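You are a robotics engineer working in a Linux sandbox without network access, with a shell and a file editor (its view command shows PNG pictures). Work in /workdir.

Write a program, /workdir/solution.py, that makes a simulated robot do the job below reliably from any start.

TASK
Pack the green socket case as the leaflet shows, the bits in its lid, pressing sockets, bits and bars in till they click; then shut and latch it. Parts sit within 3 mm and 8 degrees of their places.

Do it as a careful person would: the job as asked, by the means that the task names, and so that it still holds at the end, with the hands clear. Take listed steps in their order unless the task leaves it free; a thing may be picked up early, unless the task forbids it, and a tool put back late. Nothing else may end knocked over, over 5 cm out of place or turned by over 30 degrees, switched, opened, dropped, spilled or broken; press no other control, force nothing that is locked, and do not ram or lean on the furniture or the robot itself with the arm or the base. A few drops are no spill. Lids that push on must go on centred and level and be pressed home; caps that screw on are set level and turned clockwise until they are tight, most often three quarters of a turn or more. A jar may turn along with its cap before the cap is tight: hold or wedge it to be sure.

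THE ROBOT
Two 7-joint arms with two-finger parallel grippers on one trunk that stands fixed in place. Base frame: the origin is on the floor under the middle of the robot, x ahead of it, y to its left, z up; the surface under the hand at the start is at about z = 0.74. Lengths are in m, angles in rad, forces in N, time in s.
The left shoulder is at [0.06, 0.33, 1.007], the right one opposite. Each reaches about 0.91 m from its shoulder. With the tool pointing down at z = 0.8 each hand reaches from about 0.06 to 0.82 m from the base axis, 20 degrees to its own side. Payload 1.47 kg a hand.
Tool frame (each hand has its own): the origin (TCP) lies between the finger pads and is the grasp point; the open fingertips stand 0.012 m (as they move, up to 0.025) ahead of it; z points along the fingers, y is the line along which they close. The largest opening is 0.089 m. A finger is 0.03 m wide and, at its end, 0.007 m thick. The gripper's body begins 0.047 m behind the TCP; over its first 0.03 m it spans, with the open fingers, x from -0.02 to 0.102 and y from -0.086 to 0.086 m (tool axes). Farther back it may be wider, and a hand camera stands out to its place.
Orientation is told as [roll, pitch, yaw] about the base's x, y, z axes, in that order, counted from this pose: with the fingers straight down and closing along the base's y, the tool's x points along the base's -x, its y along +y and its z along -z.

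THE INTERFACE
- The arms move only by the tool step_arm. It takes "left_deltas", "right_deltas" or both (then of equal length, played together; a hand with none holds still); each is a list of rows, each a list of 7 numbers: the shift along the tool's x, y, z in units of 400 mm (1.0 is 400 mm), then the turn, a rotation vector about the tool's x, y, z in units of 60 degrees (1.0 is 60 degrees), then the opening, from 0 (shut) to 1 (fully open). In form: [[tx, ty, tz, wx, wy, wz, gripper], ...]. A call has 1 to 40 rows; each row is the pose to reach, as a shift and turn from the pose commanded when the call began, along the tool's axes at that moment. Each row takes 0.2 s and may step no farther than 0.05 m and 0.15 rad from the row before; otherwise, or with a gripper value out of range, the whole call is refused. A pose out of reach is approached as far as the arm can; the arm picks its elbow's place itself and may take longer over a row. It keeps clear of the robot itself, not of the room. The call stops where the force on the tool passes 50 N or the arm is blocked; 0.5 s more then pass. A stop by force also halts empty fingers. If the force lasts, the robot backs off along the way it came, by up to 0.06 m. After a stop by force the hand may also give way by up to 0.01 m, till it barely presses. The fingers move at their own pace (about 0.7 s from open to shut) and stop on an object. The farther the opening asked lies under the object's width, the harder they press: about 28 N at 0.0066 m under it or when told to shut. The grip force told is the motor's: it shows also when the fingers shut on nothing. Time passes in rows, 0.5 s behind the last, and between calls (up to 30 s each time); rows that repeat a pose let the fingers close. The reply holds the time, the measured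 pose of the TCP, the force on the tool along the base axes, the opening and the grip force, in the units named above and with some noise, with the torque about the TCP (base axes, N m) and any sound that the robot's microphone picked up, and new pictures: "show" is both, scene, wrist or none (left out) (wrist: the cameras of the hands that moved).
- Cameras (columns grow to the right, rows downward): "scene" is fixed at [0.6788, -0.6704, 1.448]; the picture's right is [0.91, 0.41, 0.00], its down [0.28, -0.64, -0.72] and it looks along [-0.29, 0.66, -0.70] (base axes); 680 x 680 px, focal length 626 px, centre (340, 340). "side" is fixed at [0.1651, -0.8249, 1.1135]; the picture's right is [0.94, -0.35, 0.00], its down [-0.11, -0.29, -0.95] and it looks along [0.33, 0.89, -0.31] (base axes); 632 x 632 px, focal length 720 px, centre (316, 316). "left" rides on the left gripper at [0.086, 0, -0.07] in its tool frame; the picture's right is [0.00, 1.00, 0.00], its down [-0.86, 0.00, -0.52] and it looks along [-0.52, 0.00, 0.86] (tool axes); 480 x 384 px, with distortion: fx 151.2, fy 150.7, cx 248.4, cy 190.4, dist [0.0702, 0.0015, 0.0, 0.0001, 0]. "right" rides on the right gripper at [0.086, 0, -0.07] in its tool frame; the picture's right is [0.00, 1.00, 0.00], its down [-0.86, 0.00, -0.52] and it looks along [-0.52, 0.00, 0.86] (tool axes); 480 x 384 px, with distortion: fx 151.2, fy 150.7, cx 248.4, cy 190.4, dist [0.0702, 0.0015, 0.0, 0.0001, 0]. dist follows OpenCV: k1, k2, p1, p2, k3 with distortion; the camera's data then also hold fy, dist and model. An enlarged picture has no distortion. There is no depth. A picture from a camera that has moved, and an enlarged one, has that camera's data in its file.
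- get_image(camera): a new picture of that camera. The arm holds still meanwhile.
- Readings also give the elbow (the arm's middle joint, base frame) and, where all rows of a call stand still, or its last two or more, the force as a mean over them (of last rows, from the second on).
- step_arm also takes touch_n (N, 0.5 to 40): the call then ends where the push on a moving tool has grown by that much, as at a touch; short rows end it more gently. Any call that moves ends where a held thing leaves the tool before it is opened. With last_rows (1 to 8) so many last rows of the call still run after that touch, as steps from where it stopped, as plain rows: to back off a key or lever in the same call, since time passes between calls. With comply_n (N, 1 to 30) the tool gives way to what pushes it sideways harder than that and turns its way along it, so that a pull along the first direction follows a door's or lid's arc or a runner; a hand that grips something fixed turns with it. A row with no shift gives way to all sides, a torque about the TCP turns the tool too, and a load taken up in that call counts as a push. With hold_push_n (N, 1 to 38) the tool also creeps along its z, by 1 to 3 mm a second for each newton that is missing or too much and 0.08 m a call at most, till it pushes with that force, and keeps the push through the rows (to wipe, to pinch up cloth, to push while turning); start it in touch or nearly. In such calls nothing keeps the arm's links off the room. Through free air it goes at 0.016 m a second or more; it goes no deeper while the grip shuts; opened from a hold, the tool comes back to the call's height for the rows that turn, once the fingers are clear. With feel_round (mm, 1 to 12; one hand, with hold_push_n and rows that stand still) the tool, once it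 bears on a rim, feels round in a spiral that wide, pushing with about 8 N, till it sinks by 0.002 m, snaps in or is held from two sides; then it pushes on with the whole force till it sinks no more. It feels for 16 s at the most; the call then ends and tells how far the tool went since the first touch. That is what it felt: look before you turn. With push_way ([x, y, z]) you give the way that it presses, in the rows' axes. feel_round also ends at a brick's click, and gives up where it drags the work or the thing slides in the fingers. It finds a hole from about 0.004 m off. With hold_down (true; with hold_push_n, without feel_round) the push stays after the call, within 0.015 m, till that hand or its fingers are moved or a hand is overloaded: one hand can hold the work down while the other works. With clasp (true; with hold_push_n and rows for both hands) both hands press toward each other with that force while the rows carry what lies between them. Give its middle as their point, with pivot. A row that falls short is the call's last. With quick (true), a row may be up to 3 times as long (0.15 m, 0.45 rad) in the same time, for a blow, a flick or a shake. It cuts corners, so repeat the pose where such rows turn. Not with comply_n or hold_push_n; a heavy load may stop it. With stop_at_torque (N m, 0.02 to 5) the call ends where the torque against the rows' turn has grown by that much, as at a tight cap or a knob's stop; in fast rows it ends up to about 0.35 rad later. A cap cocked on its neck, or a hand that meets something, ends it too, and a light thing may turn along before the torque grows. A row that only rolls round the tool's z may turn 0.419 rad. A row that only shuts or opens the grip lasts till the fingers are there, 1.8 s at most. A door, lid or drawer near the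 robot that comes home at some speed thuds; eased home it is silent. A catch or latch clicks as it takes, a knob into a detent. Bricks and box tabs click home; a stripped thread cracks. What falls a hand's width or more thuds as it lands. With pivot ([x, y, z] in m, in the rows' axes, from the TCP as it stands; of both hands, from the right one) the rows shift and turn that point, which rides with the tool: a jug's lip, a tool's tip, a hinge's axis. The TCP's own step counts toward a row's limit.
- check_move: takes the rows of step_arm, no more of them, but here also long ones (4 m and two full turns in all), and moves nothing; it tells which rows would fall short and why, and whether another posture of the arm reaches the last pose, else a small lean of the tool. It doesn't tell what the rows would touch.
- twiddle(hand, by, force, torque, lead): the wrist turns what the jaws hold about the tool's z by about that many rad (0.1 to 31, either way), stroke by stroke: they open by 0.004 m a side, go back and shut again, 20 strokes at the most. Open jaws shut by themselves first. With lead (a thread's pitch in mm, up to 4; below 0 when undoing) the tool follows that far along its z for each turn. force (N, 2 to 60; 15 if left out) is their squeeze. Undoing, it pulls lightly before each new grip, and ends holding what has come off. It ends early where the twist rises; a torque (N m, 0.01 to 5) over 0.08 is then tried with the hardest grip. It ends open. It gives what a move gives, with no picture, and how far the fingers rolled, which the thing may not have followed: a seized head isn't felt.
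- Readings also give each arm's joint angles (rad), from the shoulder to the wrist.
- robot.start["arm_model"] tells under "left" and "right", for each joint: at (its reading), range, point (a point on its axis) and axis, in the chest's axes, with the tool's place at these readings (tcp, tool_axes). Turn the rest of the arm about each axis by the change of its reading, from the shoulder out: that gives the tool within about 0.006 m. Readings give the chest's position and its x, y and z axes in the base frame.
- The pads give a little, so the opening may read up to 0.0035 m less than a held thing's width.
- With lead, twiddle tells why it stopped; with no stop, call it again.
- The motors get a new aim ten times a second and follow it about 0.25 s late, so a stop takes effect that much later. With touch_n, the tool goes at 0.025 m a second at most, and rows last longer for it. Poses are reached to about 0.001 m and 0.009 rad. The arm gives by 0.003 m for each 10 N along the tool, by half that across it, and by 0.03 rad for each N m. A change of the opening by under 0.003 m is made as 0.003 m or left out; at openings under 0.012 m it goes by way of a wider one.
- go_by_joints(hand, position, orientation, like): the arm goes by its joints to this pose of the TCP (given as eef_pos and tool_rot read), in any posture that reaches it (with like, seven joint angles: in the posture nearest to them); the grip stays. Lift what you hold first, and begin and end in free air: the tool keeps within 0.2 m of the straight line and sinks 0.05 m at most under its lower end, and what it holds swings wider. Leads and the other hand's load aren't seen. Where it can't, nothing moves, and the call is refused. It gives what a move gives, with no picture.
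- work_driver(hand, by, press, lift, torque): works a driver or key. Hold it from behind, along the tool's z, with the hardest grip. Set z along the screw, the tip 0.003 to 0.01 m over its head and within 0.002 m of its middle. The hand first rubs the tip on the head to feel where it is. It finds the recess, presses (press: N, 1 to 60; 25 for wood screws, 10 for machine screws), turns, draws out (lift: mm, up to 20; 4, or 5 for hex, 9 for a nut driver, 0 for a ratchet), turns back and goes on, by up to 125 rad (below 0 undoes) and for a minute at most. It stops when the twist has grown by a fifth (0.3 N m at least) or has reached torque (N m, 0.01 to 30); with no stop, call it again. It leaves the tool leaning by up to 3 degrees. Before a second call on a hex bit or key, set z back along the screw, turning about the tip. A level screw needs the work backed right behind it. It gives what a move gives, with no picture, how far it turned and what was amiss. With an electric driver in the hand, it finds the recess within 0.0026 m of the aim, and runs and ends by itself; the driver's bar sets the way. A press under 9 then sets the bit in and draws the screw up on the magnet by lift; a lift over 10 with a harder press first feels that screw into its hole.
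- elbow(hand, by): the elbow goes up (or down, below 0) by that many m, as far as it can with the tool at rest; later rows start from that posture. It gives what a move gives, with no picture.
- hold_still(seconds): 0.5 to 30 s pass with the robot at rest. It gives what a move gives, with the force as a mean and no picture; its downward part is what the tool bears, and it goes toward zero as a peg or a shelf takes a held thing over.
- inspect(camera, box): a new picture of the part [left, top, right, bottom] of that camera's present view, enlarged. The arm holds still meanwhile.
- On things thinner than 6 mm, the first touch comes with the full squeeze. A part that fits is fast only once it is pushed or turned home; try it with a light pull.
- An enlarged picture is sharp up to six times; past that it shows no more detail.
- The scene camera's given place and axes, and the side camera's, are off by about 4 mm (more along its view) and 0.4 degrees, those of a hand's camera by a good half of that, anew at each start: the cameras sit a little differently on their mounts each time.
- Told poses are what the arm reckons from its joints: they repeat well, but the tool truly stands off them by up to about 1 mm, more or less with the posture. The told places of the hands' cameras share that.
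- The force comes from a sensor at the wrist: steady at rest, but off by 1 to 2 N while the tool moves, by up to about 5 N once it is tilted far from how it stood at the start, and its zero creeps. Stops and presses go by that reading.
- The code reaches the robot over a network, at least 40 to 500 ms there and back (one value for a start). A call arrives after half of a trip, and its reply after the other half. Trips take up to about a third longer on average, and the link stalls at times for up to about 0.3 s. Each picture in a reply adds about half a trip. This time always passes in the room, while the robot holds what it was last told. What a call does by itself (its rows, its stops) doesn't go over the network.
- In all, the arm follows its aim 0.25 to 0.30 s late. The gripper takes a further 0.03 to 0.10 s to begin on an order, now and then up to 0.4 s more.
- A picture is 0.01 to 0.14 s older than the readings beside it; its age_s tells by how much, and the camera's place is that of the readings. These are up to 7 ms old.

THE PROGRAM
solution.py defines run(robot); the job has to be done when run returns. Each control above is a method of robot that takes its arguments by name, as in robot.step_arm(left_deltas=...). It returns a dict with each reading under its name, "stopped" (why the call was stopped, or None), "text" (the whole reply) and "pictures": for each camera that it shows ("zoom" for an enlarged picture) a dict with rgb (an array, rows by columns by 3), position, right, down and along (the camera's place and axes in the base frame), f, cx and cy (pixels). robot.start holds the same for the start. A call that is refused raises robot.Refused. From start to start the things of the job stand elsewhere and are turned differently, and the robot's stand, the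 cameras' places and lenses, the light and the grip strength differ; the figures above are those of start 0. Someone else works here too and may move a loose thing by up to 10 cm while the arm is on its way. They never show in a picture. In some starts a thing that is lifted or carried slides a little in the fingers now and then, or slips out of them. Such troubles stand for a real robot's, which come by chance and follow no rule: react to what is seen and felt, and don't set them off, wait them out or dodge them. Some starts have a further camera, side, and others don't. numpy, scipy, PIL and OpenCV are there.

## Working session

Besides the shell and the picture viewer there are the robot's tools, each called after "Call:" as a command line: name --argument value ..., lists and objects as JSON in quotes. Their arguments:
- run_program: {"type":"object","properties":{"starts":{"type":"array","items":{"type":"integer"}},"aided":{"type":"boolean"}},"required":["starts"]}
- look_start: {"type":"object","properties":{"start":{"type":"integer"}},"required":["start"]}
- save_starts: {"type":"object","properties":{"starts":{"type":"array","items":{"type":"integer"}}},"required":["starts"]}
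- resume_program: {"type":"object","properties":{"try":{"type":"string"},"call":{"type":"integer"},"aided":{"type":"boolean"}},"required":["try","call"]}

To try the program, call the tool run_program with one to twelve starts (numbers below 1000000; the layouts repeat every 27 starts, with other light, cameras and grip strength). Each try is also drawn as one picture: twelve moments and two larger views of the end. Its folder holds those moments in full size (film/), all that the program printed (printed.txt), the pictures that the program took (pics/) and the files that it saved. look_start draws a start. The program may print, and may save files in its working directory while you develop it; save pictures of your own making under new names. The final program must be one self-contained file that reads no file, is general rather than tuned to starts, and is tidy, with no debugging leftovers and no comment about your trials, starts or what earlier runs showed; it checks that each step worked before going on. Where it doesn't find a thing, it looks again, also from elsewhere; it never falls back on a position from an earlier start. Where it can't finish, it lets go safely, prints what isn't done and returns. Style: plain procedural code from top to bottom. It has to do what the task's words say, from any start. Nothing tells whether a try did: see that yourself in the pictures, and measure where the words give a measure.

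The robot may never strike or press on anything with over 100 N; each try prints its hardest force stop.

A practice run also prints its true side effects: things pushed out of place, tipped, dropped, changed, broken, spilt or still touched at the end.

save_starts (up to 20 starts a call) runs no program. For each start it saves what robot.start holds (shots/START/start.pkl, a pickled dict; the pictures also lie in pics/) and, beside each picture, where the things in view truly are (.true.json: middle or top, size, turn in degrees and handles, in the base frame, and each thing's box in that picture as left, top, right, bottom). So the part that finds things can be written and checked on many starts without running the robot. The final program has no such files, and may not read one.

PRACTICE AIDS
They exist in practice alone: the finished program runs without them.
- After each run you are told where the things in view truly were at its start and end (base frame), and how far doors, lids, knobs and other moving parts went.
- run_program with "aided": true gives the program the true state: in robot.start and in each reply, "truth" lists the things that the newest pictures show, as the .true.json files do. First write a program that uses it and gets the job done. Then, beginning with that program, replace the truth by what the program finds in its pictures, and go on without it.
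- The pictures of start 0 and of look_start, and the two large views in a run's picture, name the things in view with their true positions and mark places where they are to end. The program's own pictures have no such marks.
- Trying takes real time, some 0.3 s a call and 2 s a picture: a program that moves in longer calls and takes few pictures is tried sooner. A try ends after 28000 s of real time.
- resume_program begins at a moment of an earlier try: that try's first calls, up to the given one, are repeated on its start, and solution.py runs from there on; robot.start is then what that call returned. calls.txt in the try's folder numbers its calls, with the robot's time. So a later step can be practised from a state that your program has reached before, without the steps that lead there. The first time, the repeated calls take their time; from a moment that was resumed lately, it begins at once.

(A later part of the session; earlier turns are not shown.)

```bash
cd /workdir && cat src/40_things.py src/45_finding.py
```

```text
# ---------------------------------------------------------------- the things of the job, in mm
# A part's x runs along it: toward a socket's hexagon, a bit's or bar's tip, the ratchet's handle.
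# The case's origin is on the table under the middle of its tray, with x toward the hinge.

SOCKETS = [(10, "red", 17), (11, "orange", 18), (12, "yellow", 18.5), (13, "green", 19),
           (14, "blue", 20.5), (15, "purple", 22), (17, "pink", 24), (19, "white", 26)]
BITS = ["red", "orange", "yellow", "green", "blue", "purple", "white"]
PEGS = [110.1, 79.85, 49.3, 18.4, -12.55, -43.9, -75.4, -107.2]
BIT_CLIPS = [105, 70, 35, 0, -35, -70, -105]


def band(x0, x1, radius, colour):
    rims = [hoop(x0, radius, 2), hoop(x1, radius, 2)]
    if colour == "white":
        return np.vstack([*rims, hoop((x0 + x1) / 2, radius, 2, colour),
                          *[flanks(x0, x1, 0.6 * radius, -2, stray, 4) for stray in ("cloth", "shell")]])
    inside = [hoop(x, radius, 1.5, colour, count=12) for x in (x0 + 1, (x0 + x1) / 2, x1 - 1)]
    beside = [hoop(x, radius, -1.5, colour, count=12) for x in (x0 - 1.2, x1 + 1.2)]
    return np.vstack([*rims, *inside, *beside, flanks(x0, x1, radius + 1.2, -2, colour, 4)])


def socket_model(size, colour, radius):
    return np.vstack([flanks(-14, 14, radius, 3), band(-3, 10.7, radius, colour),
                      hoop(-14.3, radius, 1), hoop(14.3, radius, 1),
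                      hoop(-15, radius - 0.6, 1, face=-1), hoop(15, radius - 0.6, 1.5, face=1),
                      hoop(-15, 3, 0.5, "dark", -1, 6), hoop(-15, 5.2, 0.7, face=-1),
                      hoop(15, 0.53 * size, 0.7, face=1)])


def bit_model(colour):
    return np.vstack([flanks(-24, 0, 8.6, 3), band(-16, -1, 8.6, colour), hoop(-24.3, 8.5, 1.5),
                      hoop(-25, 7.9, 0.5, face=-1), hoop(-25, 3, 0.3, "dark", -1, 6),
                      flanks(7, 13, 3.6, 0.7, count=3), flanks(15, 22, 2.7, 0.7, count=3),
                      flanks(8, 23, 1, 1.5, "dark", 5), flanks(12, 23, 7, -0.7, "dark", 3)])


def bar_model(length):
    end = length / 2
    outline = [flanks(1 - end, 18 - end, 8.5, 2.5), flanks(21 - end, 23 - end, 7.2, 0.5, count=2),
               flanks(27 - end, -5, 5.7, end / 60), flanks(-3, 11, 6, 0.5, count=4),
               flanks(14, end - 13, 5.7, end / 50), flanks(end - 9, end - 1, 4.9, 0.8, count=3)]
    crosswise = [hoop(0.5 - end, 8.4, 2.5), hoop(-end, 7.9, 0.5, face=-1), hoop(-end, 3, 0.3, "dark", -1, 6),
                 hoop(25.2 - end, 5.7, 1.5), hoop(-4, 5.9, 1), hoop(12, 5.9, 1.2), hoop(end - 11.7, 5.6, 2),
                 hoop(end - 0.3, 4.9, 2)]
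    not_there = [*[flanks(-end, end, 1.5, -2, stray) for stray in ("dark", "cloth", "shell")],
                 flanks(end + 7, end + 18, 5.7, -1, count=4), flanks(-end - 18, -end - 7, 5.7, -1, count=4)]
    return np.vstack(outline + crosswise + not_there)


def ratchet_model():
    handle = np.vstack([flanks(22, 92, 9.7, 2, count=10), flanks(22, 92, 5, 1, "dark"), hoop(14.5, 10.4, 2, "red"),
                        hoop(11.4, 10.4, 1.5), hoop(17.9, 10.4, 1.5)])
    handle[:, 2] -= 3.3 * MM
    return np.vstack([handle, circle((-85.5, 0, 3), 15.7, 1.5), circle((-85.5, 0, 3.5), 11.7, 2),
                      marks(ring((-85.5, 0, 3.5), 9.5), 1, "dark"),
                      *[stroke((-55, y, -1), (8, y, -1), 0.7, 10) for y in (-5.7, 5.7)]])


def model_on_table(part, pose):
    """The part on the table, where a standing socket is little more than a ring that hides the cloth."""
    if part["kind"] == "socket" and is_upright(pose):
        return np.vstack([part["model"], hoop(15, part["width"] / MM / 2 - 1.5, -2, "cloth", 1, 12)])
    return part["model"]


def model_in_case(part):
    """The part against the case's dark floor, where its bare metal stands out and its dark stretches don't."""
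    model, radius, end = part["model"], part["width"] / MM / 2, part["length"] / MM / 2
    if part["kind"] == "bar":
        bare = [flanks(2 - end, end - 2, 2, 6, "chrome", 12), flanks(2 - end, 16 - end, 6.5, 1.5, "chrome", 4)]
    elif part["kind"] == "ratchet":
        bare = [flanks(-70, 8, 1.5, 5, "chrome", 12)]
    else:
        places, front = ((-12, -9, -6, 12.7), 15) if part["kind"] == "socket" else ((-23, -20.5, -18), 1)
        bare = [hoop(x, radius, 5 / len(places), "chrome", count=12) for x in places]
        bare += [hoop(-end, radius - 2, 1.25, "chrome", -1, 12), hoop(front, radius - 1.5, 1.25, "chrome", 1, 12)]
        if part["colour"] == "white":
            bare += [flanks(2 - end, front - 2, radius + 1.5, -7, "chrome"),
                     flanks(-end - 3, front + 3, 0.9 * radius, -4, "chrome", 2)]
    return np.vstack([model[model[:, 10] != LAYERS.index("dark")], *bare])


def seat_marks(part):
    """What shows at a part's place in the case: the part itself, or what is printed there."""
    x, y, _ = part["seat"][:3, 3] / MM
    end, half = part["length"] / MM / 2, part["width"] / MM / 2
    if part["seated"]:
        return placed(part["model"][part["model"][:, 11] > 0], part["seat"], 0.04 if part["kind"] == "bit" else 0.2)
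    if part["kind"] == "socket":
        disc = marks(ring((x, y, 5), half - 0.5, 6), 0.7, part["colour"])
        return np.vstack([circle((x, y, 5), half + 1.6, 1.5), disc])
    if part["kind"] == "bit":
        return frame(157, 181, y - 3.7, y + 3.7, 5, 0.7, 2)
    stretches = [(6.2, 55, -15), (10.2, -23, -80)] if part["kind"] == "ratchet" else [(5.7, y + end - 26, y - end + 30)]
    rows = [stroke((x + side, y0, 5), (x + side, y1, 5), 0.5) for half, y0, y1 in stretches for side in (half, -half)]
    return np.vstack([*rows, stroke((x - 4, y - end, 5), (x + 4, y - end, 5), 0.3, 2)])


def case_model(parts):
    rows = [patch(np.linspace(-55, 215, 10), (-133, 133), 27, 1, "shell"),
            patch((-72, 72, 84, 228), np.linspace(-110, 110, 6), 27, 1, "shell"), *map(seat_marks, parts)]
    for y, colour in zip(BIT_CLIPS, BITS):
        rows += [frame(99.7, 119.7, y - 15, y + 15, 5, 1.5), patch((101.5, 118), (y - 10, y + 10), 5, 0.7, colour)]
    for side, (inset, z) in itertools.product((1, -1), [(1.1, 27), (9.5, 5)]):
        x, y = 78 + side * (153 - inset), side * (136 - inset)
        rows += [stroke((middle - 50, y, z), (middle + 50, y, z), 0.4, 6, (0, -side, 0)) for middle in (0, 156)]
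        if x < 0 or z == 5:
            rows += [stroke((x, -110, z), (x, 110, z), 0.8, 12, (-side, 0, 0.3))]
    return np.vstack(rows)


def shut_case_model():
    """The green top of the lid and its yellow and black label."""
    return np.vstack([frame(-34, 38, -75, 75, 54.5, 8, 10), stroke((-8, -70, 54.5), (-8, 70, 54.5), 2, 10),
                      patch((-5, 35), np.linspace(-71, 71, 6), 54.5, 1.5, "yellow"),
                      patch(np.linspace(-60, 60, 5), (-120, -80, 80, 120), 54, 2, "shell")])


def finger_model(opening):
    tip, rows = tip_reach(opening) / MM, []
    for side in (1, -1):
        pad, plate, back = side * (opening / MM / 2 + np.array([0, 2, 6.2]))
        rows += [stroke((-15, pad, tip - 30), (-15, pad, tip - 6), 1, 10),
                 stroke((-10, pad, tip - 1), (10, pad, tip - 1), 1, 10),
                 stroke((16, back, tip - 16), (16, back, tip - 5), 1, 10),
                 stroke((15, plate, tip - 1.4), (15, back, tip - 1.4), 0.7)]
    return np.vstack(rows)


def new_part(name, kind, colour, model, length, width, rest, seat, facing, slope=0.0):
    """rest and slope tell how it lies on the table, seat and facing how it sits in the case."""
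    return {"name": name, "kind": kind, "colour": colour, "model": model, "length": length * MM, "width": width * MM,
            "rest": shift(z=rest * MM) @ turn(y=slope * DEG), "seat": shift(*np.multiply(seat, MM)) @ facing,
            "pose": None, "score": 0, "last at": None, "seated": False, "failed grips": [], "drags": [], "not at": []}


def leaflet_parts():
    """The parts in the order in which the leaflet packs them."""
    upright, rightward = turn(y=-90 * DEG), turn(z=-90 * DEG)
    parts = [new_part(f"{size} mm socket", "socket", colour, socket_model(size, colour, width / 2),
                      30, width, width / 2, (47, y, 20), upright) for (size, colour, width), y in zip(SOCKETS, PEGS)]
    parts += [new_part("long bar", "bar", "white", bar_model(150), 150, 17, 7.25, (-3, 47, 16), rightward, 1.3),
              new_part("short bar", "bar", "white", bar_model(75), 75, 17, 7.45, (-3, -82.1, 16), rightward, 3.5),
              new_part("ratchet", "ratchet", "red", ratchet_model(), 203, 26, 13, (-47, -6, 19), rightward)]
    return parts + [new_part(f"{colour} bit", "bit", colour, bit_model(colour), 50, 17.3, 8.6, (156, y, 17), np.eye(4))
                    for colour, y in zip(BITS, BIT_CLIPS)]


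def the_ratchet(job):
    return next(part for part in job["parts"] if part["kind"] == "ratchet")


def box_corners(low, high):
    return np.array(list(itertools.product(*zip(low, high)))) * MM


def finger_solids(view):
    """The fingers that stand in a view, by their corners."""
    tip, half = tip_reach(view["width"]) / MM, view["width"] / MM / 2
    boxes = [box_corners((-17, half - 1, tip - 45), (17, half + 7.5, tip + 1)),
             box_corners((-9, half, tip - 60), (9, half + 15, tip - 6))]
    return [apply(view["tool"], corners * (1, side, 1)) for corners in boxes for side in (1, -1)]


def part_solid(part, pose, margin=1.5):
    """The corners of a prism round the part."""
    spokes = np.roll(ring(0, part["width"] / 2 + margin * MM), 1, axis=1)
    end = np.array([part["length"] / 2 + margin * MM, 0, 0])
    return apply(pose, np.vstack([spokes - end, spokes + end]))


def known_solids(job):
    return [part_solid(part, part["pose"], 5) for part in job["parts"] if part["pose"] is not None]


def off_case(case, point):
    """How far the point lies outside the open case; below 0 if inside."""
    x, y, _ = apply(inverse(case), point)
    return max(abs(x - 0.078) - 0.153, abs(y) - 0.136)


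def is_upright(pose):
    return abs(pose[2, 0]) > 0.7


def is_aloft(part, pose):
    """Whether the part at that pose is off the table: in the case, or leaning on it."""
    return pose[2, 3] > TABLE + (part["length"] / 2 if is_upright(pose) else part["rest"][2, 3]) + 0.1 * MM


def may_hide(case, view, point):
    """Whether the case can stand between the camera and a point beside it."""
    x, y, _ = apply(inverse(case), [view["camera"][:3, 3], point]).T
    return not (x.max() < -0.075 or x.min() > 0.266 or y.max() < -0.136 or y.min() > 0.136)


def case_solids(case):
    """The open case, the tabs on its lid and its latch flap, by their corners."""
    boxes = [((-76, -137, 0), (234, 137, 28)), ((234, -96, 10), (240, 96, 28)), ((234, -25, 20), (266, 25, 34))]
    return [apply(case, box_corners(low, high)) for low, high in boxes]


def look_alikes(job, part):
    """What could be taken for the part in the case: the white label for its bit, the row of sockets for a bar."""
    if part["name"] == "white bit":
        return [apply(job["case"], box_corners((98, BIT_CLIPS[-1] - 17, 5), (122, BIT_CLIPS[-1] + 17, 5)))]
    return [part_solid(each, each["pose"], 0) for each in job["parts"]
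            if part["kind"] == "bar" and each["kind"] == "socket" and each["seated"]]


# ---------------------------------------------------------------- finding things on the table

TABLE = 0.74
CELL = 2 * MM
GRID = np.dstack(np.meshgrid(np.arange(0.2, 0.98, CELL), np.arange(-0.72, 0.72, CELL), [TABLE], indexing="ij"))
# The bare bars mirror what they lie on, so less of their outline shows.
MIRROR_ALLOWANCE = 1.2


def from_above(view, image, height):
    """The image laid onto the grid at that height over the table."""
    pixels = np.float32(project(view, GRID + (0, 0, height))[0])
    return cv2.remap(np.float32(image), pixels, None, cv2.INTER_LINEAR)


def blobs(mask, closing, least_area):
    """The grid points of each patch in the mask, the largest first; sizes in mm."""
    disc = cv2.getStructuringElement(cv2.MORPH_ELLIPSE, (int(closing * MM / CELL) | 1,) * 2)
    labels, _ = ndimage.label(cv2.morphologyEx(np.uint8(mask), cv2.MORPH_CLOSE, disc))
    areas = np.bincount(labels.ravel())[1:] * (CELL / MM) ** 2
    return [GRID[labels == i + 1] for i in np.argsort(-areas) if areas[i] >= least_area]


def spots(views, name, hidden=(), height=0.012):
    """Where any of the views shows that layer."""
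    shown = [layer(view, name) * clear_pixels(view, [*hidden, *finger_solids(view)]) for view in views]
    return np.any([from_above(view, image, height) > 127 for view, image in zip(views, shown)], axis=0)


def mosaic(views):
    """One top view of the table, with the exposures evened out."""
    total, cover = np.zeros(GRID.shape, np.float32), np.full(GRID.shape[:2], 1e-6, np.float32)
    for view in views:
        colours = from_above(view, balanced(view), 0)
        inside = from_above(view, clear_pixels(view, finger_solids(view)), 0) > 0.99
        common = inside & (cover > 0.5) & (colours.max(2) < 220) & (colours.min(2) > 15)
        gain = np.median(total[common, 1] / cover[common] / colours[common, 1]) if common.sum() > 50 else 1
        total += colours * (gain * inside)[..., None]
        cover += inside
    total /= cover[..., None]
    return {"rgb": total * 255 / total.max(), "cast": np.ones(3), "layers": {}}


def find_room(views):
    """The cloth's corners, the wall's distance and the foot of the leaflet that leans on the wall."""
    top = mosaic(views)
    saturation, plain = np.float32(layer(top, "hsv")[..., 1]), np.float32(layer(top, "plain"))
    blue = (layer(top, "cloth") > 127) & (ndimage.white_tophat(saturation, 15) > 0.08)
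    cloths = blobs(blue, 20, 8000)
    if not cloths:
        raise Setback("the table is not in view")
    low, high = np.percentile(np.vstack(cloths), [0.5, 99.5], axis=0)
    on_cloth = np.all((GRID >= low - 0.01) & (GRID <= high + 0.01), axis=2)
    beside = np.all((GRID >= low - (-0.05, 0.05, 0)) & (GRID <= high + 0.05), axis=2) & ~on_cloth
    behind = (GRID[..., 0] > high[0] - 0.08) & ~ndimage.binary_closing(blue & on_cloth, np.ones((11, 11)))
    ys = GRID[0, (GRID[0, :, 1] > low[1]) & (GRID[0, :, 1] < high[1]), 1]

    def pale_from(ratio):
        """For each y, the x from which things are that much paler than the table."""
        level = np.median(plain[beside])
        pale = plain > min(ratio * level, (level + np.percentile(plain[behind], 80)) / 2)
        patches = blobs(ndimage.binary_opening(pale & behind, np.ones((3, 3))), 10, 5000)
        if not patches:
            raise Setback("the wall is not in view")
        points = np.vstack(patches)
        return np.array([points[points[:, 1] == y, 0].min(initial=GRID[-1, 0, 0]) for y in ys])

    ends = pale_from(1.55)
    wall = np.percentile(ends, 60) - 0.004
    near = ndimage.binary_opening(ndimage.binary_closing(ends < wall - 0.04, np.ones(41)), np.ones(25))
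    leaflet = (np.percentile(pale_from(1.35)[near], 20), ys[near].max()) if near.any() else None
    return {"cloth": (low, high), "wall": wall, "leaflet": leaflet}


def views_of(views, point, radius):
    """The views that show the place, grouped by where they were taken from; the nearest group first."""
    groups = {}
    for view in sorted(views, key=lambda view: norm(view["camera"][:3, 3] - point)):
        pixels = project(view, np.vstack([ring(point, radius), ring(point, radius / 3)]))[0]
        if np.all((pixels > 0) & (pixels < view["rgb"].shape[1::-1]), axis=1).mean() > 0.2:
            eye = next((eye for eye in groups if norm(view["camera"][:3, 3] - eye) < 0.01), None)
            groups.setdefault(eye or tuple(view["camera"][:3, 3]), []).append(view)
    return list(groups.values())


def find_case(job, views, hidden=()):
    """The pose of the open case, from two of its coloured labels or discs that lie the right way apart; or None."""
    prints = [(colour, (109.7, y)) for colour, y in zip(BITS[:-1], BIT_CLIPS)]
    prints += [(colour, (47, y)) for (_, colour, _), y in zip(SOCKETS[:-1], PEGS)]
    seen = {colour: [points.mean(0)[:2] for points in blobs(spots(views, colour, hidden, 0.005), 8, 120)[:8]]
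            for colour, _ in prints}
    matches = [(np.multiply(place, MM), point) for colour, place in prints for point in seen[colour]]
    guesses = [shift(*p, TABLE) @ turn(z=heading(q - p) - heading(b - a)) @ shift(*-a)
               for (a, p), (b, q) in itertools.combinations(matches, 2)
               if norm(b - a) > 0.02 and abs(norm(q - p) - norm(b - a)) < 0.005]
    guesses.sort(key=lambda guess: -sum(norm(apply(guess, (*a, 0))[:2] - p) < 0.007 for a, p in matches))
    for group in views_of(views, apply(guesses[0], (0.1, 0, 0)), 0.1) if guesses else ():
        pose, score = fit(group, case_model(job["parts"]), guesses[:12], (3, 3, 0, 0, 0, 1.5),
                          hidden=[*hidden, *finger_solids(group[0])])
        log("case score %.2f" % score)  #dev
        if score > 0.42:
            return pose
    return None


def find_shut_case(views):
    """The pose of the shut case, from its lid and the label on it; or None."""
    for points in blobs(spots(views, "shell", height=0.054), 20, 15000)[:1]:
        corners = cv2.boxPoints(cv2.minAreaRect(np.float32(points[:, :2] / MM))) * MM
        short = min(corners[1] - corners[0], corners[2] - corners[1], key=norm)
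        guess = shift(*corners.mean(0), TABLE) @ turn(z=heading(short * np.sign(short[0])))
        group = views_of(views, guess[:3, 3], 0.08)[0]
        pose, score = fit(group, shut_case_model(), [guess] * 12, (6, 6, 0, 0, 0, 2), hidden=finger_solids(group[0]),
                          share=0.5)
        log("shut case", fmt(pose[:3, 3]), "%.1f deg score %.2f" % (heading(pose[:, 0]) / DEG, score))  #dev
        if score > 0.4:
            return pose
    return None


def resting_poses(part, point, doubt):
    """Groups of poses in which the part lies or stands on the table, with its colour that near to the point."""
    yaws = np.arange(0, 360, 20 if part["length"] < 0.07 else 10) * DEG
    lying = [shift(*point[:2], TABLE) @ turn(z=yaw) @ shift(along - colour_offset(part)) @ part["rest"]
             for yaw in yaws for along in np.linspace(-doubt, doubt, round(doubt / 0.009) + 1)]
    ends = (-90, 90) if part["kind"] == "socket" else (-90,) if part["length"] < 0.08 else ()
    standing = [[shift(*point[:2], TABLE + part["length"] / 2) @ turn(y=way * DEG)] * 8 for way in ends]
    return [lying, *standing]


def slid_along(part, pose):
    """The lying part moved along itself, and turned end for end."""
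    level = pose @ inverse(part["rest"])
    return [level @ shift(along) @ turn(z=yaw) @ part["rest"]
            for along in np.linspace(-0.25, 0.25, 9) * part["length"] for yaw in (0, np.pi)]


def best_of(fits, point):
    return max(fits, key=lambda found: found[1], default=(shift(*point), 0))


def fixed_blocks(job):
    """The case's walls and floors and the seated parts."""
    seated = [part for part in job["parts"] if part["seated"]]
    return room_blocks(job) + case_blocks(job["case"])[3:9] + part_blocks(seated)


def runs_through(blocks, part, pose):
    return distance_to(blocks, part_balls(part, pose)[:, :3]).min() < 0.001


def fit_on_table(job, views, part, point):
    """The best pose of a part that rests on the table with its colour near the point, and its agreement."""
    hidden = [solid for view in views for solid in finger_solids(view)]
    behind_case = any(may_hide(job["case"], view, point) for view in views)
    tucked_in = behind_case and off_case(job["case"], point) < 0.04
    hidden += case_solids(job["case"]) if behind_case else []
    doubt = (0.4 if tucked_in else 0.18) * part["length"] if part["colour"] == "white" else 0
    options = {"spread": (4, 4, 0, 0, 0, 7), "hidden": hidden, "share": 0.7 if tucked_in else 0.8}
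    fits = [fit(views, model_on_table(part, poses[0]), poses, **options) for poses in resting_poses(part, point, doubt)]
    if part["kind"] == "bar" and fits[0][1] > 0.25:
        fits.append(fit(views, part["model"], slid_along(part, fits[0][0]), **options))
    pose, score = best_of([found for found in fits if not runs_through(fixed_blocks(job), part, found[0])], point)
    return pose, score * (MIRROR_ALLOWANCE if part["kind"] == "bar" else 1)


def attitudes(part):
    """Evenly spread ways in which the part may be turned about its colour spot when it rests on other things."""
    step, lowest, highest = {"socket": (18, -90, 90), "bit": (18, -54, 90)}.get(part["kind"], (5, -15, 15))
    if part["name"] == "short bar":
        step, lowest, highest = 10, -40, 90
    return np.array([turn(z=yaw) @ turn(y=-slope) @ shift(-colour_offset(part))
                     for slope in np.arange(lowest, highest + 1, step) * DEG
                     for yaw in np.linspace(0, 2 * np.pi, max(round(360 * np.cos(slope) / step), 1), endpoint=False)])


def fit_aloft(job, views, part, point, doubt):
    """The best pose of a part in or on the case with its colour that near to the point, and its agreement."""
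    model, blocks, steps = model_in_case(part), fixed_blocks(job), np.arange(-doubt, doubt + MM, 0.003)
    hidden = [solid for view in views for solid in finger_solids(view)]
    hidden += look_alikes(job, part)
    places = np.array(list(itertools.product(point[0] + steps, point[1] + steps, TABLE + np.arange(13, 46, 5) * MM)))
    likely = distance_to(blocks, places) > 0.005
    for view in views:
        pixels, depth = project(view, places)
        size = int(part["width"] * view["f"] / depth.mean()) + 1
        shown = cv2.blur(np.maximum(layer(view, part["colour"]), layer(view, "chrome")), (size, size))
        likely &= shown.ravel()[pixel_index(view, pixels)] > 38
    if not likely.any():
        return best_of([], point)
    places, rough = np.vstack([places[likely].mean(0), places[likely]]), []
    clears = [clear_pixels(view, hidden) for view in views]
    for attitude in attitudes(part):
        poses = np.repeat(attitude[None], len(places), axis=0)
        poses[:, :3, 3] += places
        over_floor = poses[:, 2, 3] - abs(attitude[2, 0]) * part["length"] / 2 > TABLE + 0.003
        scores = agreement(views, clears, model[::2], poses[None], 1.5 * MM, 0.6)[0] * over_floor
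        rough.append((poses[scores.argmax()], scores.max()))
    guesses = [pose for pose, _ in sorted(rough, key=lambda found: -found[1])]
    spread = (1.5, 1.5, 2.5, *[min(5, 0.25 / part["length"])] * 3)
    fits = [fit(views, model, guesses[first:60:4], spread, hidden=hidden, share=0.6) for first in range(4)]
    fits += [fit(views, model, [pose] * 6, spread, hidden=hidden, share=0.6) for pose, _ in fits]
    return best_of([found for found in fits if distance_to(blocks, colour_spot(part, found[0])) > 0.004], point)


def colour_offset(part):
    """How far ahead of a part's middle the patch lies by which it is noticed."""
    return 0.0 if part["colour"] == "white" else {"socket": 0.004, "bit": -0.008, "ratchet": 0.014}[part["kind"]]


def colour_spot(part, pose):
    return apply(pose, (colour_offset(part), 0, 0))


def middles(mask, closing, least_area):
    return [points[norm(points - (points.min(0) + points.max(0)) / 2).argmin()]
            for points in blobs(mask, closing, least_area)]


def mistrust(part, pose):
    """How much less a match counts where the part has been sought in vain."""
    return 0.12 * sum(norm(pose[:3, 3] - place) < max(0.02, part["length"] / 2) for place in part["not at"])


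def match_parts(job, views, parts, places, least):
    """Share the places out among the parts so that they match best; those that match that well get their poses."""
    merits, poses = np.zeros((len(parts), min(len(places), 18))), {}
    for i, j in np.ndindex(*merits.shape):
        for group in views_of(views, places[j], parts[i]["length"] / 2)[:2]:
            pose, score = fit_on_table(job, group, parts[i], places[j])
            if score - mistrust(parts[i], pose) - least > merits[i, j]:
                merits[i, j], poses[i, j] = score - mistrust(parts[i], pose) - least, pose
    parts and log("match", *["%s %s" % (p["name"], fmt(np.where(s > 0, s + least, 0), 100, 0)) for p, s in zip(parts, merits)])  #dev
    while merits.any():
        for (i, j), pose in poses.items():
            if parts[i]["pose"] is not None or runs_through(part_blocks(job["parts"]), parts[i], pose):
                merits[i, j] = 0
        pairs = zip(*optimize.linear_sum_assignment(-merits ** 2))
        i, j = max(pairs, key=lambda pair: merits[pair] * parts[pair[0]]["length"])
        if merits[i, j] > 0:
            parts[i]["pose"], parts[i]["score"] = poses[i, j], least + merits[i, j]


def missing(job, colour=None):
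    return [part for part in job["parts"] if part["pose"] is None and colour in (None, part["colour"])]


def merged(places, more):
    """The places, and those of the further ones that lie apart from them."""
    for place in more:
        places = places if any(norm((place - each)[:2]) < 0.018 for each in places) else [*places, place]
    return places


def find_parts(job, views):
    """Find the parts that lie on the table: by their colours, then the rest by their shapes."""
    room, shell = job["room"], case_solids(job["case"])
    for part in job["parts"]:
        if part["pose"] is not None and not part["seated"]:
            part["last at"], part["pose"] = colour_spot(part, part["pose"]), None
    low, high = room["cloth"]
    table = (GRID[..., 0] > low[0] - 0.04) & (GRID[..., 0] < room["wall"] - 0.005)
    if room["leaflet"]:
        table &= (GRID[..., 0] < room["leaflet"][0] - 0.014) | (GRID[..., 1] > room["leaflet"][1] + 0.02)
    undecided = []
    for colour in HUES:
        parts = missing(job, colour)
        places = middles(spots(views, colour, shell + known_solids(job)) & table, 8, 60) if parts else []
        match_parts(job, views, parts, places, 0.45)
        if missing(job, colour):
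            undecided += [colour_spot(part, part["pose"]) for part in parts if part["pose"] is not None]
            for part in parts:
                part["pose"] = None
    table &= ~ndimage.binary_dilation(ndimage.binary_opening(spots(views, "floor"), iterations=5), iterations=5)
    table &= GRID[..., 0] < room["wall"] - 0.02
    clear_of_edges = table & np.all((GRID > low - (0.008, 0.18, 1)) & (GRID < high + 0.18), axis=2)
    likely = merged(undecided, [part["last at"] for part in missing(job) if part["last at"] is not None])
    for region, thinnest, least in [(clear_of_edges, 2, 0.52), (clear_of_edges, 2, 0.45), (table, 3, 0.38)]:
        if missing(job):
            mask = ndimage.binary_closing(spots(views, "busy", shell + known_solids(job)) & region, iterations=2)
            mask = ndimage.binary_opening(ndimage.binary_fill_holes(mask), iterations=thinnest)
            places = [place for place in merged(likely, middles(mask, 4, 220)) if off_case(job["case"], place) > -0.005]
            match_parts(job, views, missing(job), places, least)
```

```bash
cd /workdir && cat src/50_clear.py src/55_looking.py
```

```text
# ---------------------------------------------------------------- keeping clear

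TRAVEL_HEIGHT = TABLE + 0.095


def gripper_balls(opening):
    """The gripper as balls: x, y, z and radius in the tool's frame."""
    tip, half = tip_reach(opening) / MM, opening / MM / 2
    outline = [(x, tip) for x in range(-12, 13, 6)] + [(x, tip - back) for x in (-16, 16) for back in (3, 11, 20, 30)]
    balls = [(x, half + y, z, 0) for x, z in outline for y in (0, 6.2)]
    balls += [(x, half + 13, tip - back, 0) for x in (-8, 0, 8) for back in (9, 19, 30)]
    balls += [(0, half + 18, tip - 48, 15), (0, 36 + 0.72 * half, -45, 20), (4, 25, -75, 32), (88, 10, -80, 15),
              (100, 10, -84, 15)]
    balls += [(x, -y, z, radius) for x, y, z, radius in balls]
    balls += [(0, 0, -125, 50), (-40, 0, -100, 22), (55, 0, -105, 18), (0, 0, -185, 50), (0, 0, -250, 65)]
    return np.array(balls) * MM


def stretches(part):
    """The part as cylinders along its axis: their two ends, their radii and how far they lie under the axis, in mm."""
    end, radius = part["length"] / MM / 2, part["width"] / MM / 2
    return np.array({"socket": [(-end, end, radius, 0)], "bit": [(-end, 3, radius, 0), (3, end, 3.7, 0)],
                     "bar": [(-end, 24 - end, radius, 0), (24 - end, end, 6, 0)],
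                     "ratchet": [(-end, -68, 14, 0), (-68, 10, 7.5, 4), (10, end, 10.2, 3.3)]}[part["kind"]])


def part_balls(part, hold):
    _, ends, radii, _ = stretches(part).T * MM
    end = part["length"] / 2 - 0.35 * part["width"]
    axis = np.linspace((-end, 0, 0), (end, 0, 0), int(end / 0.003) + 2)
    return np.column_stack([apply(hold, axis), radii[np.searchsorted(ends, axis[:, 0])]])


def laden_balls(arm):
    """The gripper and what it holds as balls."""
    balls = gripper_balls(arm["opening"])
    return np.vstack([balls, part_balls(arm["part"], arm["hold"])]) if arm["part"] else balls


def block(pose, low, high, is_round=False):
    """A box, or a cylinder along x, between two corners in mm."""
    low, high = np.multiply(low, MM), np.multiply(high, MM)
    return inverse(pose @ shift(*(low + high) / 2)), (high - low) / 2, is_round


def room_blocks(job):
    room = job["room"]
    blocks = [block(shift(room["wall"], 0, TABLE), (0, -2000, 0), (300, 2000, 2000))]
    if room["leaflet"]:
        foot = shift(*room["leaflet"], TABLE)
        blocks.append(block(foot @ turn(y=15 * DEG), (-3, -600, -50), (200, 8, 380)))
    return blocks + [block(shift(*shoulder(job[hand])[:2], TABLE), (-70, -70, 0), (70, 70, 200)) for hand in HANDS]


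def case_blocks(case):
    """The latch flap, the walls and floors, the pegs, and the clips for bars, ratchet and bits."""
    boxes = [((232, -23, 0), (263, 23, 36)), ((232, -95, 0), (239, 95, 27)), ((-79, -23, 0), (-75, 23, 16)),
             ((-75, -136, 0), (-69, 136, 27)), ((69, -136, 0), (87, 136, 29)), ((225, -136, 0), (232, 136, 27)),
             ((-75, 130, 0), (232, 136, 27)), ((-75, -136, 0), (232, -130, 27)), ((-75, -136, 0), (232, 136, 4)),
             ((-66, 61, 0), (-28, 99, 14)), ((-61, -97.5, 0), (-33, -87.5, 19))]
    boxes += [((42.5, y - 4.5, 0), (51.5, y + 4.5, 14)) for y in PEGS]
    boxes += [((-14, y - 5, 0), (8, y + 5, 19)) for y in (112.5, -9, -55, -100.5)]
    boxes += [((127, y - 12, 0), (139, y + 12, 20)) for y in BIT_CLIPS]
    return [block(case, low, high) for low, high in boxes]


def part_blocks(parts):
    """Seated parts in their own shapes; loose ones, which are less well known, with their full width all along."""
    blocks = []
    for part in parts:
        for first, last, radius, under in stretches(part) if part["pose"] is not None else ():
            radius, under = (radius, under) if part["seated"] else (part["width"] / MM / 2, 0)
            blocks.append(block(part["pose"], (first, -radius, -radius - under), (last, radius, radius - under), True))
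    return blocks


def obstacles(job, without=None):
    others = [part for part in job["parts"] if part is not without]
    return room_blocks(job) + case_blocks(job["case"]) + part_blocks(others)


def distance_to(blocks, points):
    columns = points.reshape(-1, 3).T.copy()
    nearest = np.ones(columns.shape[1])
    for to_block, half, is_round in blocks:
        local = np.abs(to_block[:3, :3] @ columns + to_block[:3, 3:])
        if is_round:
            local[1], local[2] = np.linalg.norm(local[1:], axis=0), 0
        outside = local - half[:, None]
        nearest = np.minimum(nearest, np.linalg.norm(np.maximum(outside, 0), axis=0) + np.minimum(outside.max(0), 0))
    return nearest.reshape(points.shape[:-1])


def clearance(blocks, poses, balls):
    """For each tool pose, the least room round the balls. The table's height is well known, so its room counts more."""
    points = balls[:, :3] @ poses[:, :3, :3].transpose(0, 2, 1) + poses[:, None, :3, 3]
    over_table = 4 * (points[..., 2] - balls[:, 3] - TABLE)
    return np.minimum(distance_to(blocks, points) - balls[:, 3], over_table).min(1)


def wall_room(job, tools):
    """For tool poses over the case, the room between the hand and the wall or the leaflet."""
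    return clearance(room_blocks(job), shift(z=0.01) @ tools, gripper_balls(0.03))


def raised(poses, height=TRAVEL_HEIGHT):
    poses = np.array(poses)
    poses[..., 2, 3] = np.maximum(poses[..., 2, 3], height)
    return poses


def reach(job, hand, poses):
    """The joints' slack at the poses and at travel height over them; less if the wrist nears the other shoulder."""
    joints, error, places = easy_postures(job[hand], np.concatenate([poses, raised(poses)]))
    apart = norm(places[:, 4:] - shoulder(job[other(hand)])).min(1)
    return np.minimum(slack(job[hand], joints, error), 6 * (apart - 0.225)).reshape(2, -1).min(0)


def strain(room, joint_slack, least_room):
    """The cost of poses with that much room and slack."""
    cost = 0.25 * np.maximum(6 - room / MM, 0) ** 1.5 + 25 * np.maximum(0.45 - joint_slack, 0) ** 2
    return np.where((room > least_room) & (joint_slack > 0.05), cost, np.inf)


def first_easy(job, hand, options):
    """Of several groups of tool poses in free air, the first with room and reach to spare, or else the easiest."""
    blocks, balls = room_blocks(job), gripper_balls(job[hand]["opening"])
    return max(np.array(options),
               key=lambda tools: min(10 * clearance(blocks, tools, balls).min(), reach(job, hand, tools).min(), 0.2))


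def route(job, hand, goal):
    """Rows from where the hand is to the goal, at travel height and clear of the wall and the leaflet."""
    arm = job[hand]
    start, end, balls = raised(arm["aim"]), raised(goal), laden_balls(arm)
    drawn_in = [shift(min(job["room"]["wall"] - 0.33 - pose[0, 3], 0)) @ pose for pose in (start, end)]
    roomy = [moved_to(pose, (0.42, 0.22 * side_of(hand), pose[2, 3] + 0.03)) for pose in (start, end)]
    options = []
    for (a, b), winding in itertools.product([(start, end), drawn_in, roomy], (0, 1, -1)):
        stages = [(arm["aim"], start, 0), (start, a, 0), (a, b, winding), (b, end, 0)]
        rows = [row for here, there, turns in stages if max(gap(here, there)) > 1e-4
                for row in line(here, there, 0.03, turns)] or [end]
        joints, error, _ = easy_postures(arm, np.array(rows))
        wrist = np.abs(np.diff([arm["joints"][6], *joints[:, 6]])).max()
        merit = min(slack(arm, joints, error).min(), 10 * clearance(room_blocks(job), np.array(rows), balls).min())
        options.append((merit - (wrist > 3), rows))
        if options[-1][0] > 0.05:
            break
    return max(options, key=lambda option: option[0])[1]


def swing(job, hand, goal):
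    """Take the hand over the goal by its joints, into an easy posture. Returns False if the way is not free."""
    arm = job[hand]
    height = TRAVEL_HEIGHT + 0.03
    goal = raised(goal, height)
    joints = easy_postures(arm, goal[None])[0][0]
    if gap(arm["aim"], goal)[0] < 0.15 and np.abs(joints - arm["joints"])[:6].max() < 0.5:
        return True
    if arm["aim"][2, 3] < height:
        play(job, hand, line(arm["aim"], raised(arm["aim"], height)))
    way = forward(arm, np.linspace(arm["joints"], joints, 16))[0]
    if "room" in job and clearance(room_blocks(job), way, laden_balls(arm)).min() < 0.015:
        return False
    angles = Rotation.from_matrix((goal @ DOWN)[:3, :3]).as_euler("xyz")
    try:
        reply = job["robot"].go_by_joints(hand=hand, position=goal[:3, 3].tolist(), orientation=angles.tolist(),
                                          like=joints.tolist())
    except job["robot"].Refused:
        log("refused")  #dev
        return False
    note_readings(job, reply)
    listen(job, reply)
    arm["aim"] = arm["pose"] if reply["stopped"] else goal
    log_move(job, hand, reply, 0, {})  #dev
    return True


def untwist(job, hand):
    """If the arm has wound itself into an awkward posture, take it back into an easy one high over the table."""
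    arm = job[hand]
    if np.abs(easy_postures(arm, arm["aim"][None])[0][0] - arm["joints"])[:6].max() > 1.2:
        log("--- untwist")  #dev
        roomy = tool_pose((0.4, 0.25 * side_of(hand), TABLE + 0.25), 2.3 * side_of(hand))
        play(job, hand, line(arm["aim"], raised(arm["aim"], TABLE + 0.18)))
        if not swing(job, hand, roomy):
            play(job, hand, line(arm["aim"], moved_to(arm["aim"], roomy[:3, 3])))
            swing(job, hand, roomy)


def follow(job, hand, poses, opening=None):
    stopped = play(job, hand, poses, opening)
    if stopped:
        raise Setback(f"the {hand} hand was stopped: {stopped}")


def glide(job, hand, goal, opening=None, pace=0.03):
    """A straight move through free air."""
    follow(job, hand, line(job[hand]["aim"], goal, pace), opening)


def travel(job, hand, goal, opening=None):
    """Bring the hand, and what it holds, to travel height over the goal."""
    arm = job[hand]
    arm["parked"] = False
    if not arm["part"] and not swing(job, hand, goal):
        untwist(job, hand)
    stopped = play(job, hand, route(job, hand, goal), opening)
    if stopped == FELL_SHORT:
        untwist(job, hand)
        stopped = play(job, hand, route(job, hand, goal))
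    if stopped:
        raise Setback(f"the {hand} hand was stopped: {stopped}")


def settle(job, hand, goal):
    """Go to the goal and take out what the arm stands off it."""
    arm = job[hand]
    glide(job, hand, goal, pace=0.015)
    for _ in range(3):
        if norm(arm["force"]) > 10:
            raise Setback(f"the {hand} hand has met something")
        if norm((goal - arm["pose"])[:2, 3]) < 0.7 * MM:
            break
        arm["aim"] = moved_to(goal, (0.6 * goal + 0.4 * arm["pose"])[:3, 3])
        glide(job, hand, goal)


def feel(job, hand, goal, force):
    """Go slowly toward the goal; tells whether something was touched."""
    return bool(play(job, hand, line(job[hand]["aim"], goal, 0.003), touch_n=force))


def side_of(hand):
    return 1 if hand == "left" else -1


def other(hand):
    return HANDS[1 - HANDS.index(hand)]


def hand_by(job, pose):
    """The hand on the side where the pose lies, with the other one out of the way."""
    hand = "left" if pose[1, 3] > 0 else "right"
    park(job, other(hand))
    return hand


def park(job, hand):
    if not job[hand]["parked"]:
        goal = tool_pose((0.3, 0.5 * side_of(hand), TABLE + 0.29), 2.3 * side_of(hand))
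        fly(job, hand, goal)
        job[hand]["parked"] = True


def fly(job, hand, goal, opening=None):
    """Bring the empty hand to a pose high over the table."""
    if "room" in job:
        travel(job, hand, goal, opening)
    else:
        swing(job, hand, goal)
        glide(job, hand, goal, opening)
    job[hand]["parked"] = False


# ---------------------------------------------------------------- looking

def calibrate(job, hand):
    """Find how the camera sits on its mount from where it sees the fingers."""
    arm = job[hand]
    view = photograph(job, hand, apply(arm["pose"], box_corners((-16, -42, 0), (16, 42, 28))))
    fingers, score = fit([view], finger_model(view["width"]), [view["tool"]] * 8, (3, 3, 3, 0, 0, 0), view["tool"])
    if score > 0.55:
        arm["mount errors"].append(arm["mount_error"] - (inverse(view["tool"]) @ fingers)[:3, 3])
        arm["mount_error"] = np.mean(arm["mount errors"], axis=0)
    log("calibrate", hand, fmt(arm["mount_error"]), "%.2f" % score)  #dev


def place_case(job, pose):
    job["case"] = pose
    for part in job["parts"]:
        if part["seated"]:
            part["pose"] = pose @ part["seat"]


def camera_over(arm, point, height, yaw):
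    """The pose of the tool, that high over the table, that has the camera straight over the point."""
    tool = tool_pose((0, 0, TABLE + height), yaw, (0, 10 * DEG))
    return shift(*(point[:2] - (tool @ arm["mount"])[:2, 3])) @ tool


def look_round(job):
    """Pictures of the whole table, from other places each time."""
    aside = [(0, 0), (0.05, -0.05), (-0.06, 0.04)][job["surveys"] % 3]
    job["surveys"] += 1
    views = []
    for hand in HANDS:
        arm, side = job[hand], side_of(hand)
        park(job, other(hand))
        for y in (0.14 * side, 0.42 * side):
            fly(job, hand, camera_over(arm, (0.52 + aside[0], y + side * aside[1]), 0.28, side * 90 * DEG), 0.06)
            for tile in itertools.product((0.33, 0.55, 0.77), (y - 0.07, y + 0.07), [TABLE]):
                views.append(photograph(job, hand, tile + box_corners((-125, -85, 0), (125, 85, 0))))
            before = arm["mount_error"]
            calibrate(job, hand)
            for view in views[-6:]:
                view["camera"][:3, 3] += view["tool"][:3, :3] @ (arm["mount_error"] - before)
    return views


def look_behind_lid(job):
    """Pictures of the strip of table that the open lid hides from the front."""
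    hand, case = hand_by(job, job["case"]), job["case"]
    stations = [[camera_over(job[hand], apply(case, (x, 0, 0)), 0.16, yaw * DEG * side_of(hand))]
                for x in np.arange(0.28, 0.1, -0.02) for yaw in (135, 90, 170)]
    fly(job, hand, first_easy(job, hand, stations)[0], 0.06)
    return [photograph(job, hand, ring(apply(case, (0.25, y, 0)), 0.09)) for y in (0.07, -0.07)]


def survey(job):
    """Look over the whole table and find the case and the loose parts."""
    views = look_round(job)
    if "room" not in job:
        job["room"] = find_room(views)
    case = find_case(job, views)
    job["shut"] = case is None
    if case is None and all(part["seated"] for part in job["parts"]):
        case = find_shut_case(views)
    if case is None:
        raise Setback("the case is not in view")
    place_case(job, case)
    if not job["shut"]:
        views += look_behind_lid(job)
        dump(job, "survey", views=views, truth=job["robot"].truth)  #dev
        find_parts(job, views)
    job["stale"] = False
    log("survey", fmt(case[:3, 3]), [part["name"] for part in job["parts"] if part["pose"] is None])  #dev


def held_solids(arm):
    return [part_solid(arm["part"], arm["pose"] @ arm["hold"], 3)] if arm["part"] else []


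def measure_case(job, hand, spot, points):
    """Fit the open case round a spot of it to a picture of those of its points; tells whether it fits."""
    view = photograph(job, hand, apply(job["case"], points))
    model = placed(case_model(job["parts"]), inverse(shift(*spot)))
    hinge = apply(job["case"], box_corners((70, -136, 5), (86, 136, 27)))
    hidden = [hinge, *held_solids(job[hand]), *finger_solids(view)]
    guess = shift(z=TABLE - job["case"][2, 3]) @ job["case"] @ shift(*spot)
    pose, score = fit([view], model, [guess] * 4, (2, 2, 0.7, 0, 0, 0.7), hidden=hidden, rounds=10)
    log("case", fmt((pose - guess)[:3, 3]), "%.1f deg %.2f" % (rotation_vector(pose @ inverse(guess))[2] / DEG, score))  #dev
    dump(job, "case", view=view, name="case", pose=pose @ shift(*-np.asarray(spot)), score=score, hidden=hidden)  #dev
    if score > 0.46:
        place_case(job, pose @ inverse(shift(*spot)))
    return score > 0.46


def track_case(job, hand, spot, radius):
    """Measure the open case anew: close by, failing that as a whole, failing that after a search."""
    close_by = np.vstack([ring(spot, radius), ring((0.1, spot[1], 0), 0.025)])
    whole = ring((0.08, 0.5 * spot[1], 0), 0.15)
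    if measure_case(job, hand, spot, close_by) or measure_case(job, hand, spot, whole):
        return
    job["stale"] = True
    around = [photograph(job, hand, ring(point, 0.13)) for point in ring(apply(job["case"], (0.1, 0, 0)), 0.11, 4)]
    found = find_case(job, around, held_solids(job[hand]))
    if found is not None:
        place_case(job, found)
    if found is None or not measure_case(job, hand, spot, whole):
        raise Setback("the case is not where it was")


def shows_other_colour(job, view, part, pose):
    """Whether the band at that pose clearly has the colour of another part of about the same shape."""
    model = part["model"]
    on_band = model[(model[:, 10] == LAYERS.index(part["colour"])) & (model[:, 11] > 0)]
    points, _, shown, _ = aspect(view, clear_pixels(view, finger_solids(view)), on_band, pose[None])
    if shown.sum() < 8:
        return False
    pixels = pixel_index(view, project(view, apply(pose, points[shown]))[0])
    hue, saturation, _ = np.float32(layer(view, "hsv").reshape(-1, 3)[pixels]).T
    off = {name: np.where(saturation > 0.25, np.abs((hue - middle + 180) % 360 - 180), 180)
           for name, (middle, _, _) in HUES.items()}
    off["white"] = np.full(len(hue), 25 if part["colour"] == "white" or saturation.max() < 0.2 else 180)
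    alike = [each for each in job["parts"]
             if each["kind"] == part["kind"] and abs(each["width"] - part["width"]) < 4 * MM]
    return any(np.mean(off[each["colour"]] + 10 < np.minimum(off[part["colour"]], 45)) > 0.35 for each in alike)


def forget_place(part):
    part["not at"].append(part["pose"][:3, 3])
    part["pose"] = None


def look_closely(job, hand, points):
    """Two pictures of the points from above, one from either side."""
    arm, middle, views = job[hand], np.mean(points, axis=0), []
    yaws = [yaw_and_lean(arm["aim"])[0], 90 * DEG * side_of(hand), 135 * DEG * side_of(hand)]
    stations = [camera_over(arm, middle - (back, 0, 0), 0.11, yaw) for back in (0, 0.03, 0.06, 0.1) for yaw in yaws]
    for tool in first_easy(job, hand, [[each @ shift(y=0.04), each @ shift(y=-0.04)] for each in stations]):
        travel(job, hand, tool)
        views.append(photograph(job, hand, points))
    return views


def shows_other_shape(job, views, part, pose, score):
    """Whether another loose part of the same colour clearly matches better at that pose."""
    for rival in job["parts"] if 0.4 < score < 0.6 else ():
        if rival is not part and rival["colour"] == part["colour"] and not rival["seated"]:
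            rival_pose, rival_score = fit_on_table(job, views, rival, colour_spot(part, pose))
            if rival_score > score + 0.1 and runs_through(part_blocks([{**part, "pose": pose}]), rival, rival_pose):
                return True
    return False


def identified(job, views, part, fits):
    """The best of the fits that does not turn out to be another part."""
    return best_of([(pose, score) for pose, score in fits
                    if not any(shows_other_colour(job, view, part, pose) for view in views)
                    and not shows_other_shape(job, views, part, pose, score)], fits[0][0][:3, 3])


def examine(job, hand, part):
    """Measure a loose part anew from two places above it, and the case too if it lies in that."""
    point = colour_spot(part, part["pose"])
    views, outside = look_closely(job, hand, part_solid(part, part["pose"], 22)), off_case(job["case"], point)
    if outside < 0:
        spot = apply(inverse(job["case"]), point) * (1, 1, 0)
        measure_case(job, hand, spot, ring(spot, 0.08))
    fits = [fit_on_table(job, views, part, point) if outside > -0.005 else best_of([], point)]
    if outside < part["length"] / 2 and fits[0][1] < 0.55:
        pose, score = fit_aloft(job, views, part, point, 0.012 + part["length"] / 8)
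        fits += [(pose, score)] if score > fits[0][1] + 0.1 else []
    pose, score = identified(job, views, part, fits)
    log("sight", part["name"], fmt((pose - part["pose"])[:3, 3]), "%.1f deg %.2f close" % (skew(pose, part["pose"]) / DEG, score), fmt((inverse(job["case"]) @ pose)[:3, 3]), fmt((inverse(job["case"]) @ pose)[:3, 0], 1, 2))  #dev
    dump(job, "sight", view=views[0], views=views[1:], name=part["name"], pose=pose, score=score, guess=part["pose"], case=job["case"], truth=job["robot"].truth)  #dev
    if score < 0.45:
        forget_place(part)
        raise Setback(f"the {part['name']} is not where it was")
    part["pose"] = pose


def sight_part(job, hand, part):
    """Measure a loose part anew from where the hand is, or from above if it does not show well from there."""
    over, pose, score = job[hand]["aim"], part["pose"], 0
    end_on = abs(unit((over @ job[hand]["mount"] - pose)[:3, 3]) @ pose[:3, 0]) > np.cos(20 * DEG)
    if not end_on and not is_aloft(part, pose):
        views = [photograph(job, hand, part_solid(part, pose, 22))]
        pose, score = identified(job, views, part, [fit_on_table(job, views, part, colour_spot(part, pose))])
        log("sight", part["name"], fmt((pose - part["pose"])[:3, 3]), "%.1f deg %.2f" % (skew(pose, part["pose"]) / DEG, score))  #dev
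        dump(job, "sight", view=views[0], views=views[1:], name=part["name"], pose=pose, score=score, guess=part["pose"], case=job["case"], truth=job["robot"].truth)  #dev
    if score > 0.52:
        part["pose"] = pose
    else:
        examine(job, hand, part)
        travel(job, hand, over)


def search_case(job, part):
    """Look for a part in the case from close by, patch by patch, beginning where it was last."""
    hand, case, pitch = hand_by(job, job["case"]), job["case"], max(0.062, 0.6 * part["length"])
    last = (case @ part["seat"])[:3, 3] if part["last at"] is None else part["last at"]
    xs, ys = (np.linspace(low, high, 2 * round((high - low) / pitch) + 1)[1::2]
              for low, high in [(-0.08, 0.236), (-0.14, 0.14)])
    patches = sorted(apply(case, list(itertools.product(xs, ys, [0.02]))), key=lambda point: norm(point - last))
    best = 0.5 if part["pose"] is None else 0.55
    for point in patches:
        views = look_closely(job, hand, ring(point, 0.7 * pitch + part["length"] / 2))
        pose, score = identified(job, views, part, [fit_aloft(job, views, part, point, 0.62 * pitch)])
        log("search", part["name"], fmt(apply(inverse(case), point), n=0), fmt(apply(inverse(case), pose[:3, 3]), n=0), "%.2f" % score)  #dev
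        dump(job, "search", view=views[0], views=views[1:], name=part["name"], pose=pose, score=score, guess=shift(*point), case=case, truth=job["robot"].truth)  #dev
        if score - mistrust(part, pose) > best:
            part["pose"], best = pose, score - mistrust(part, pose)
        if best > 0.6:
            break


def sight_held(job, hand):
    """Measure how the part sits between the fingers."""
    arm = job[hand]
    part = arm["part"]
    view = photograph(job, hand, part_solid(part, arm["pose"] @ arm["hold"], 10))
    hidden = finger_solids(view) if part["kind"] in ("bar", "ratchet") else ()
    model = part["model"][part["model"][:, 11] > 0] if part["kind"] == "bar" else part["model"]
    guess = view["tool"] @ arm["hold"]
    pose, score = fit([view], model, [guess] * 4, (1.5, 0.3, 0.3, 0.3, 1, 1), view["tool"], hidden)
    if gap(pose, guess)[0] > 1.5 * MM or score < 0.6:
        spread = (4, 0.3, 1 if part["name"] == "long bar" else 4, 0.3, 8, 1)
        slid, better = fit([view], model, [guess] * 24, spread, view["tool"], hidden, 16)
        if better > score + 0.04:
            pose, score = slid, better
    log("held", part["name"], fmt((inverse(view["tool"]) @ pose - arm["hold"])[:3, 3]), "%.1f deg %.2f" % (skew(pose, guess) / DEG, score))  #dev
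    dump(job, "held", view=view, name=part["name"], pose=pose, score=score)  #dev
    if score < 0.4:
        raise Setback(f"the {part['name']} does not sit in the fingers as it should")
    arm["hold"] = inverse(view["tool"]) @ pose
```

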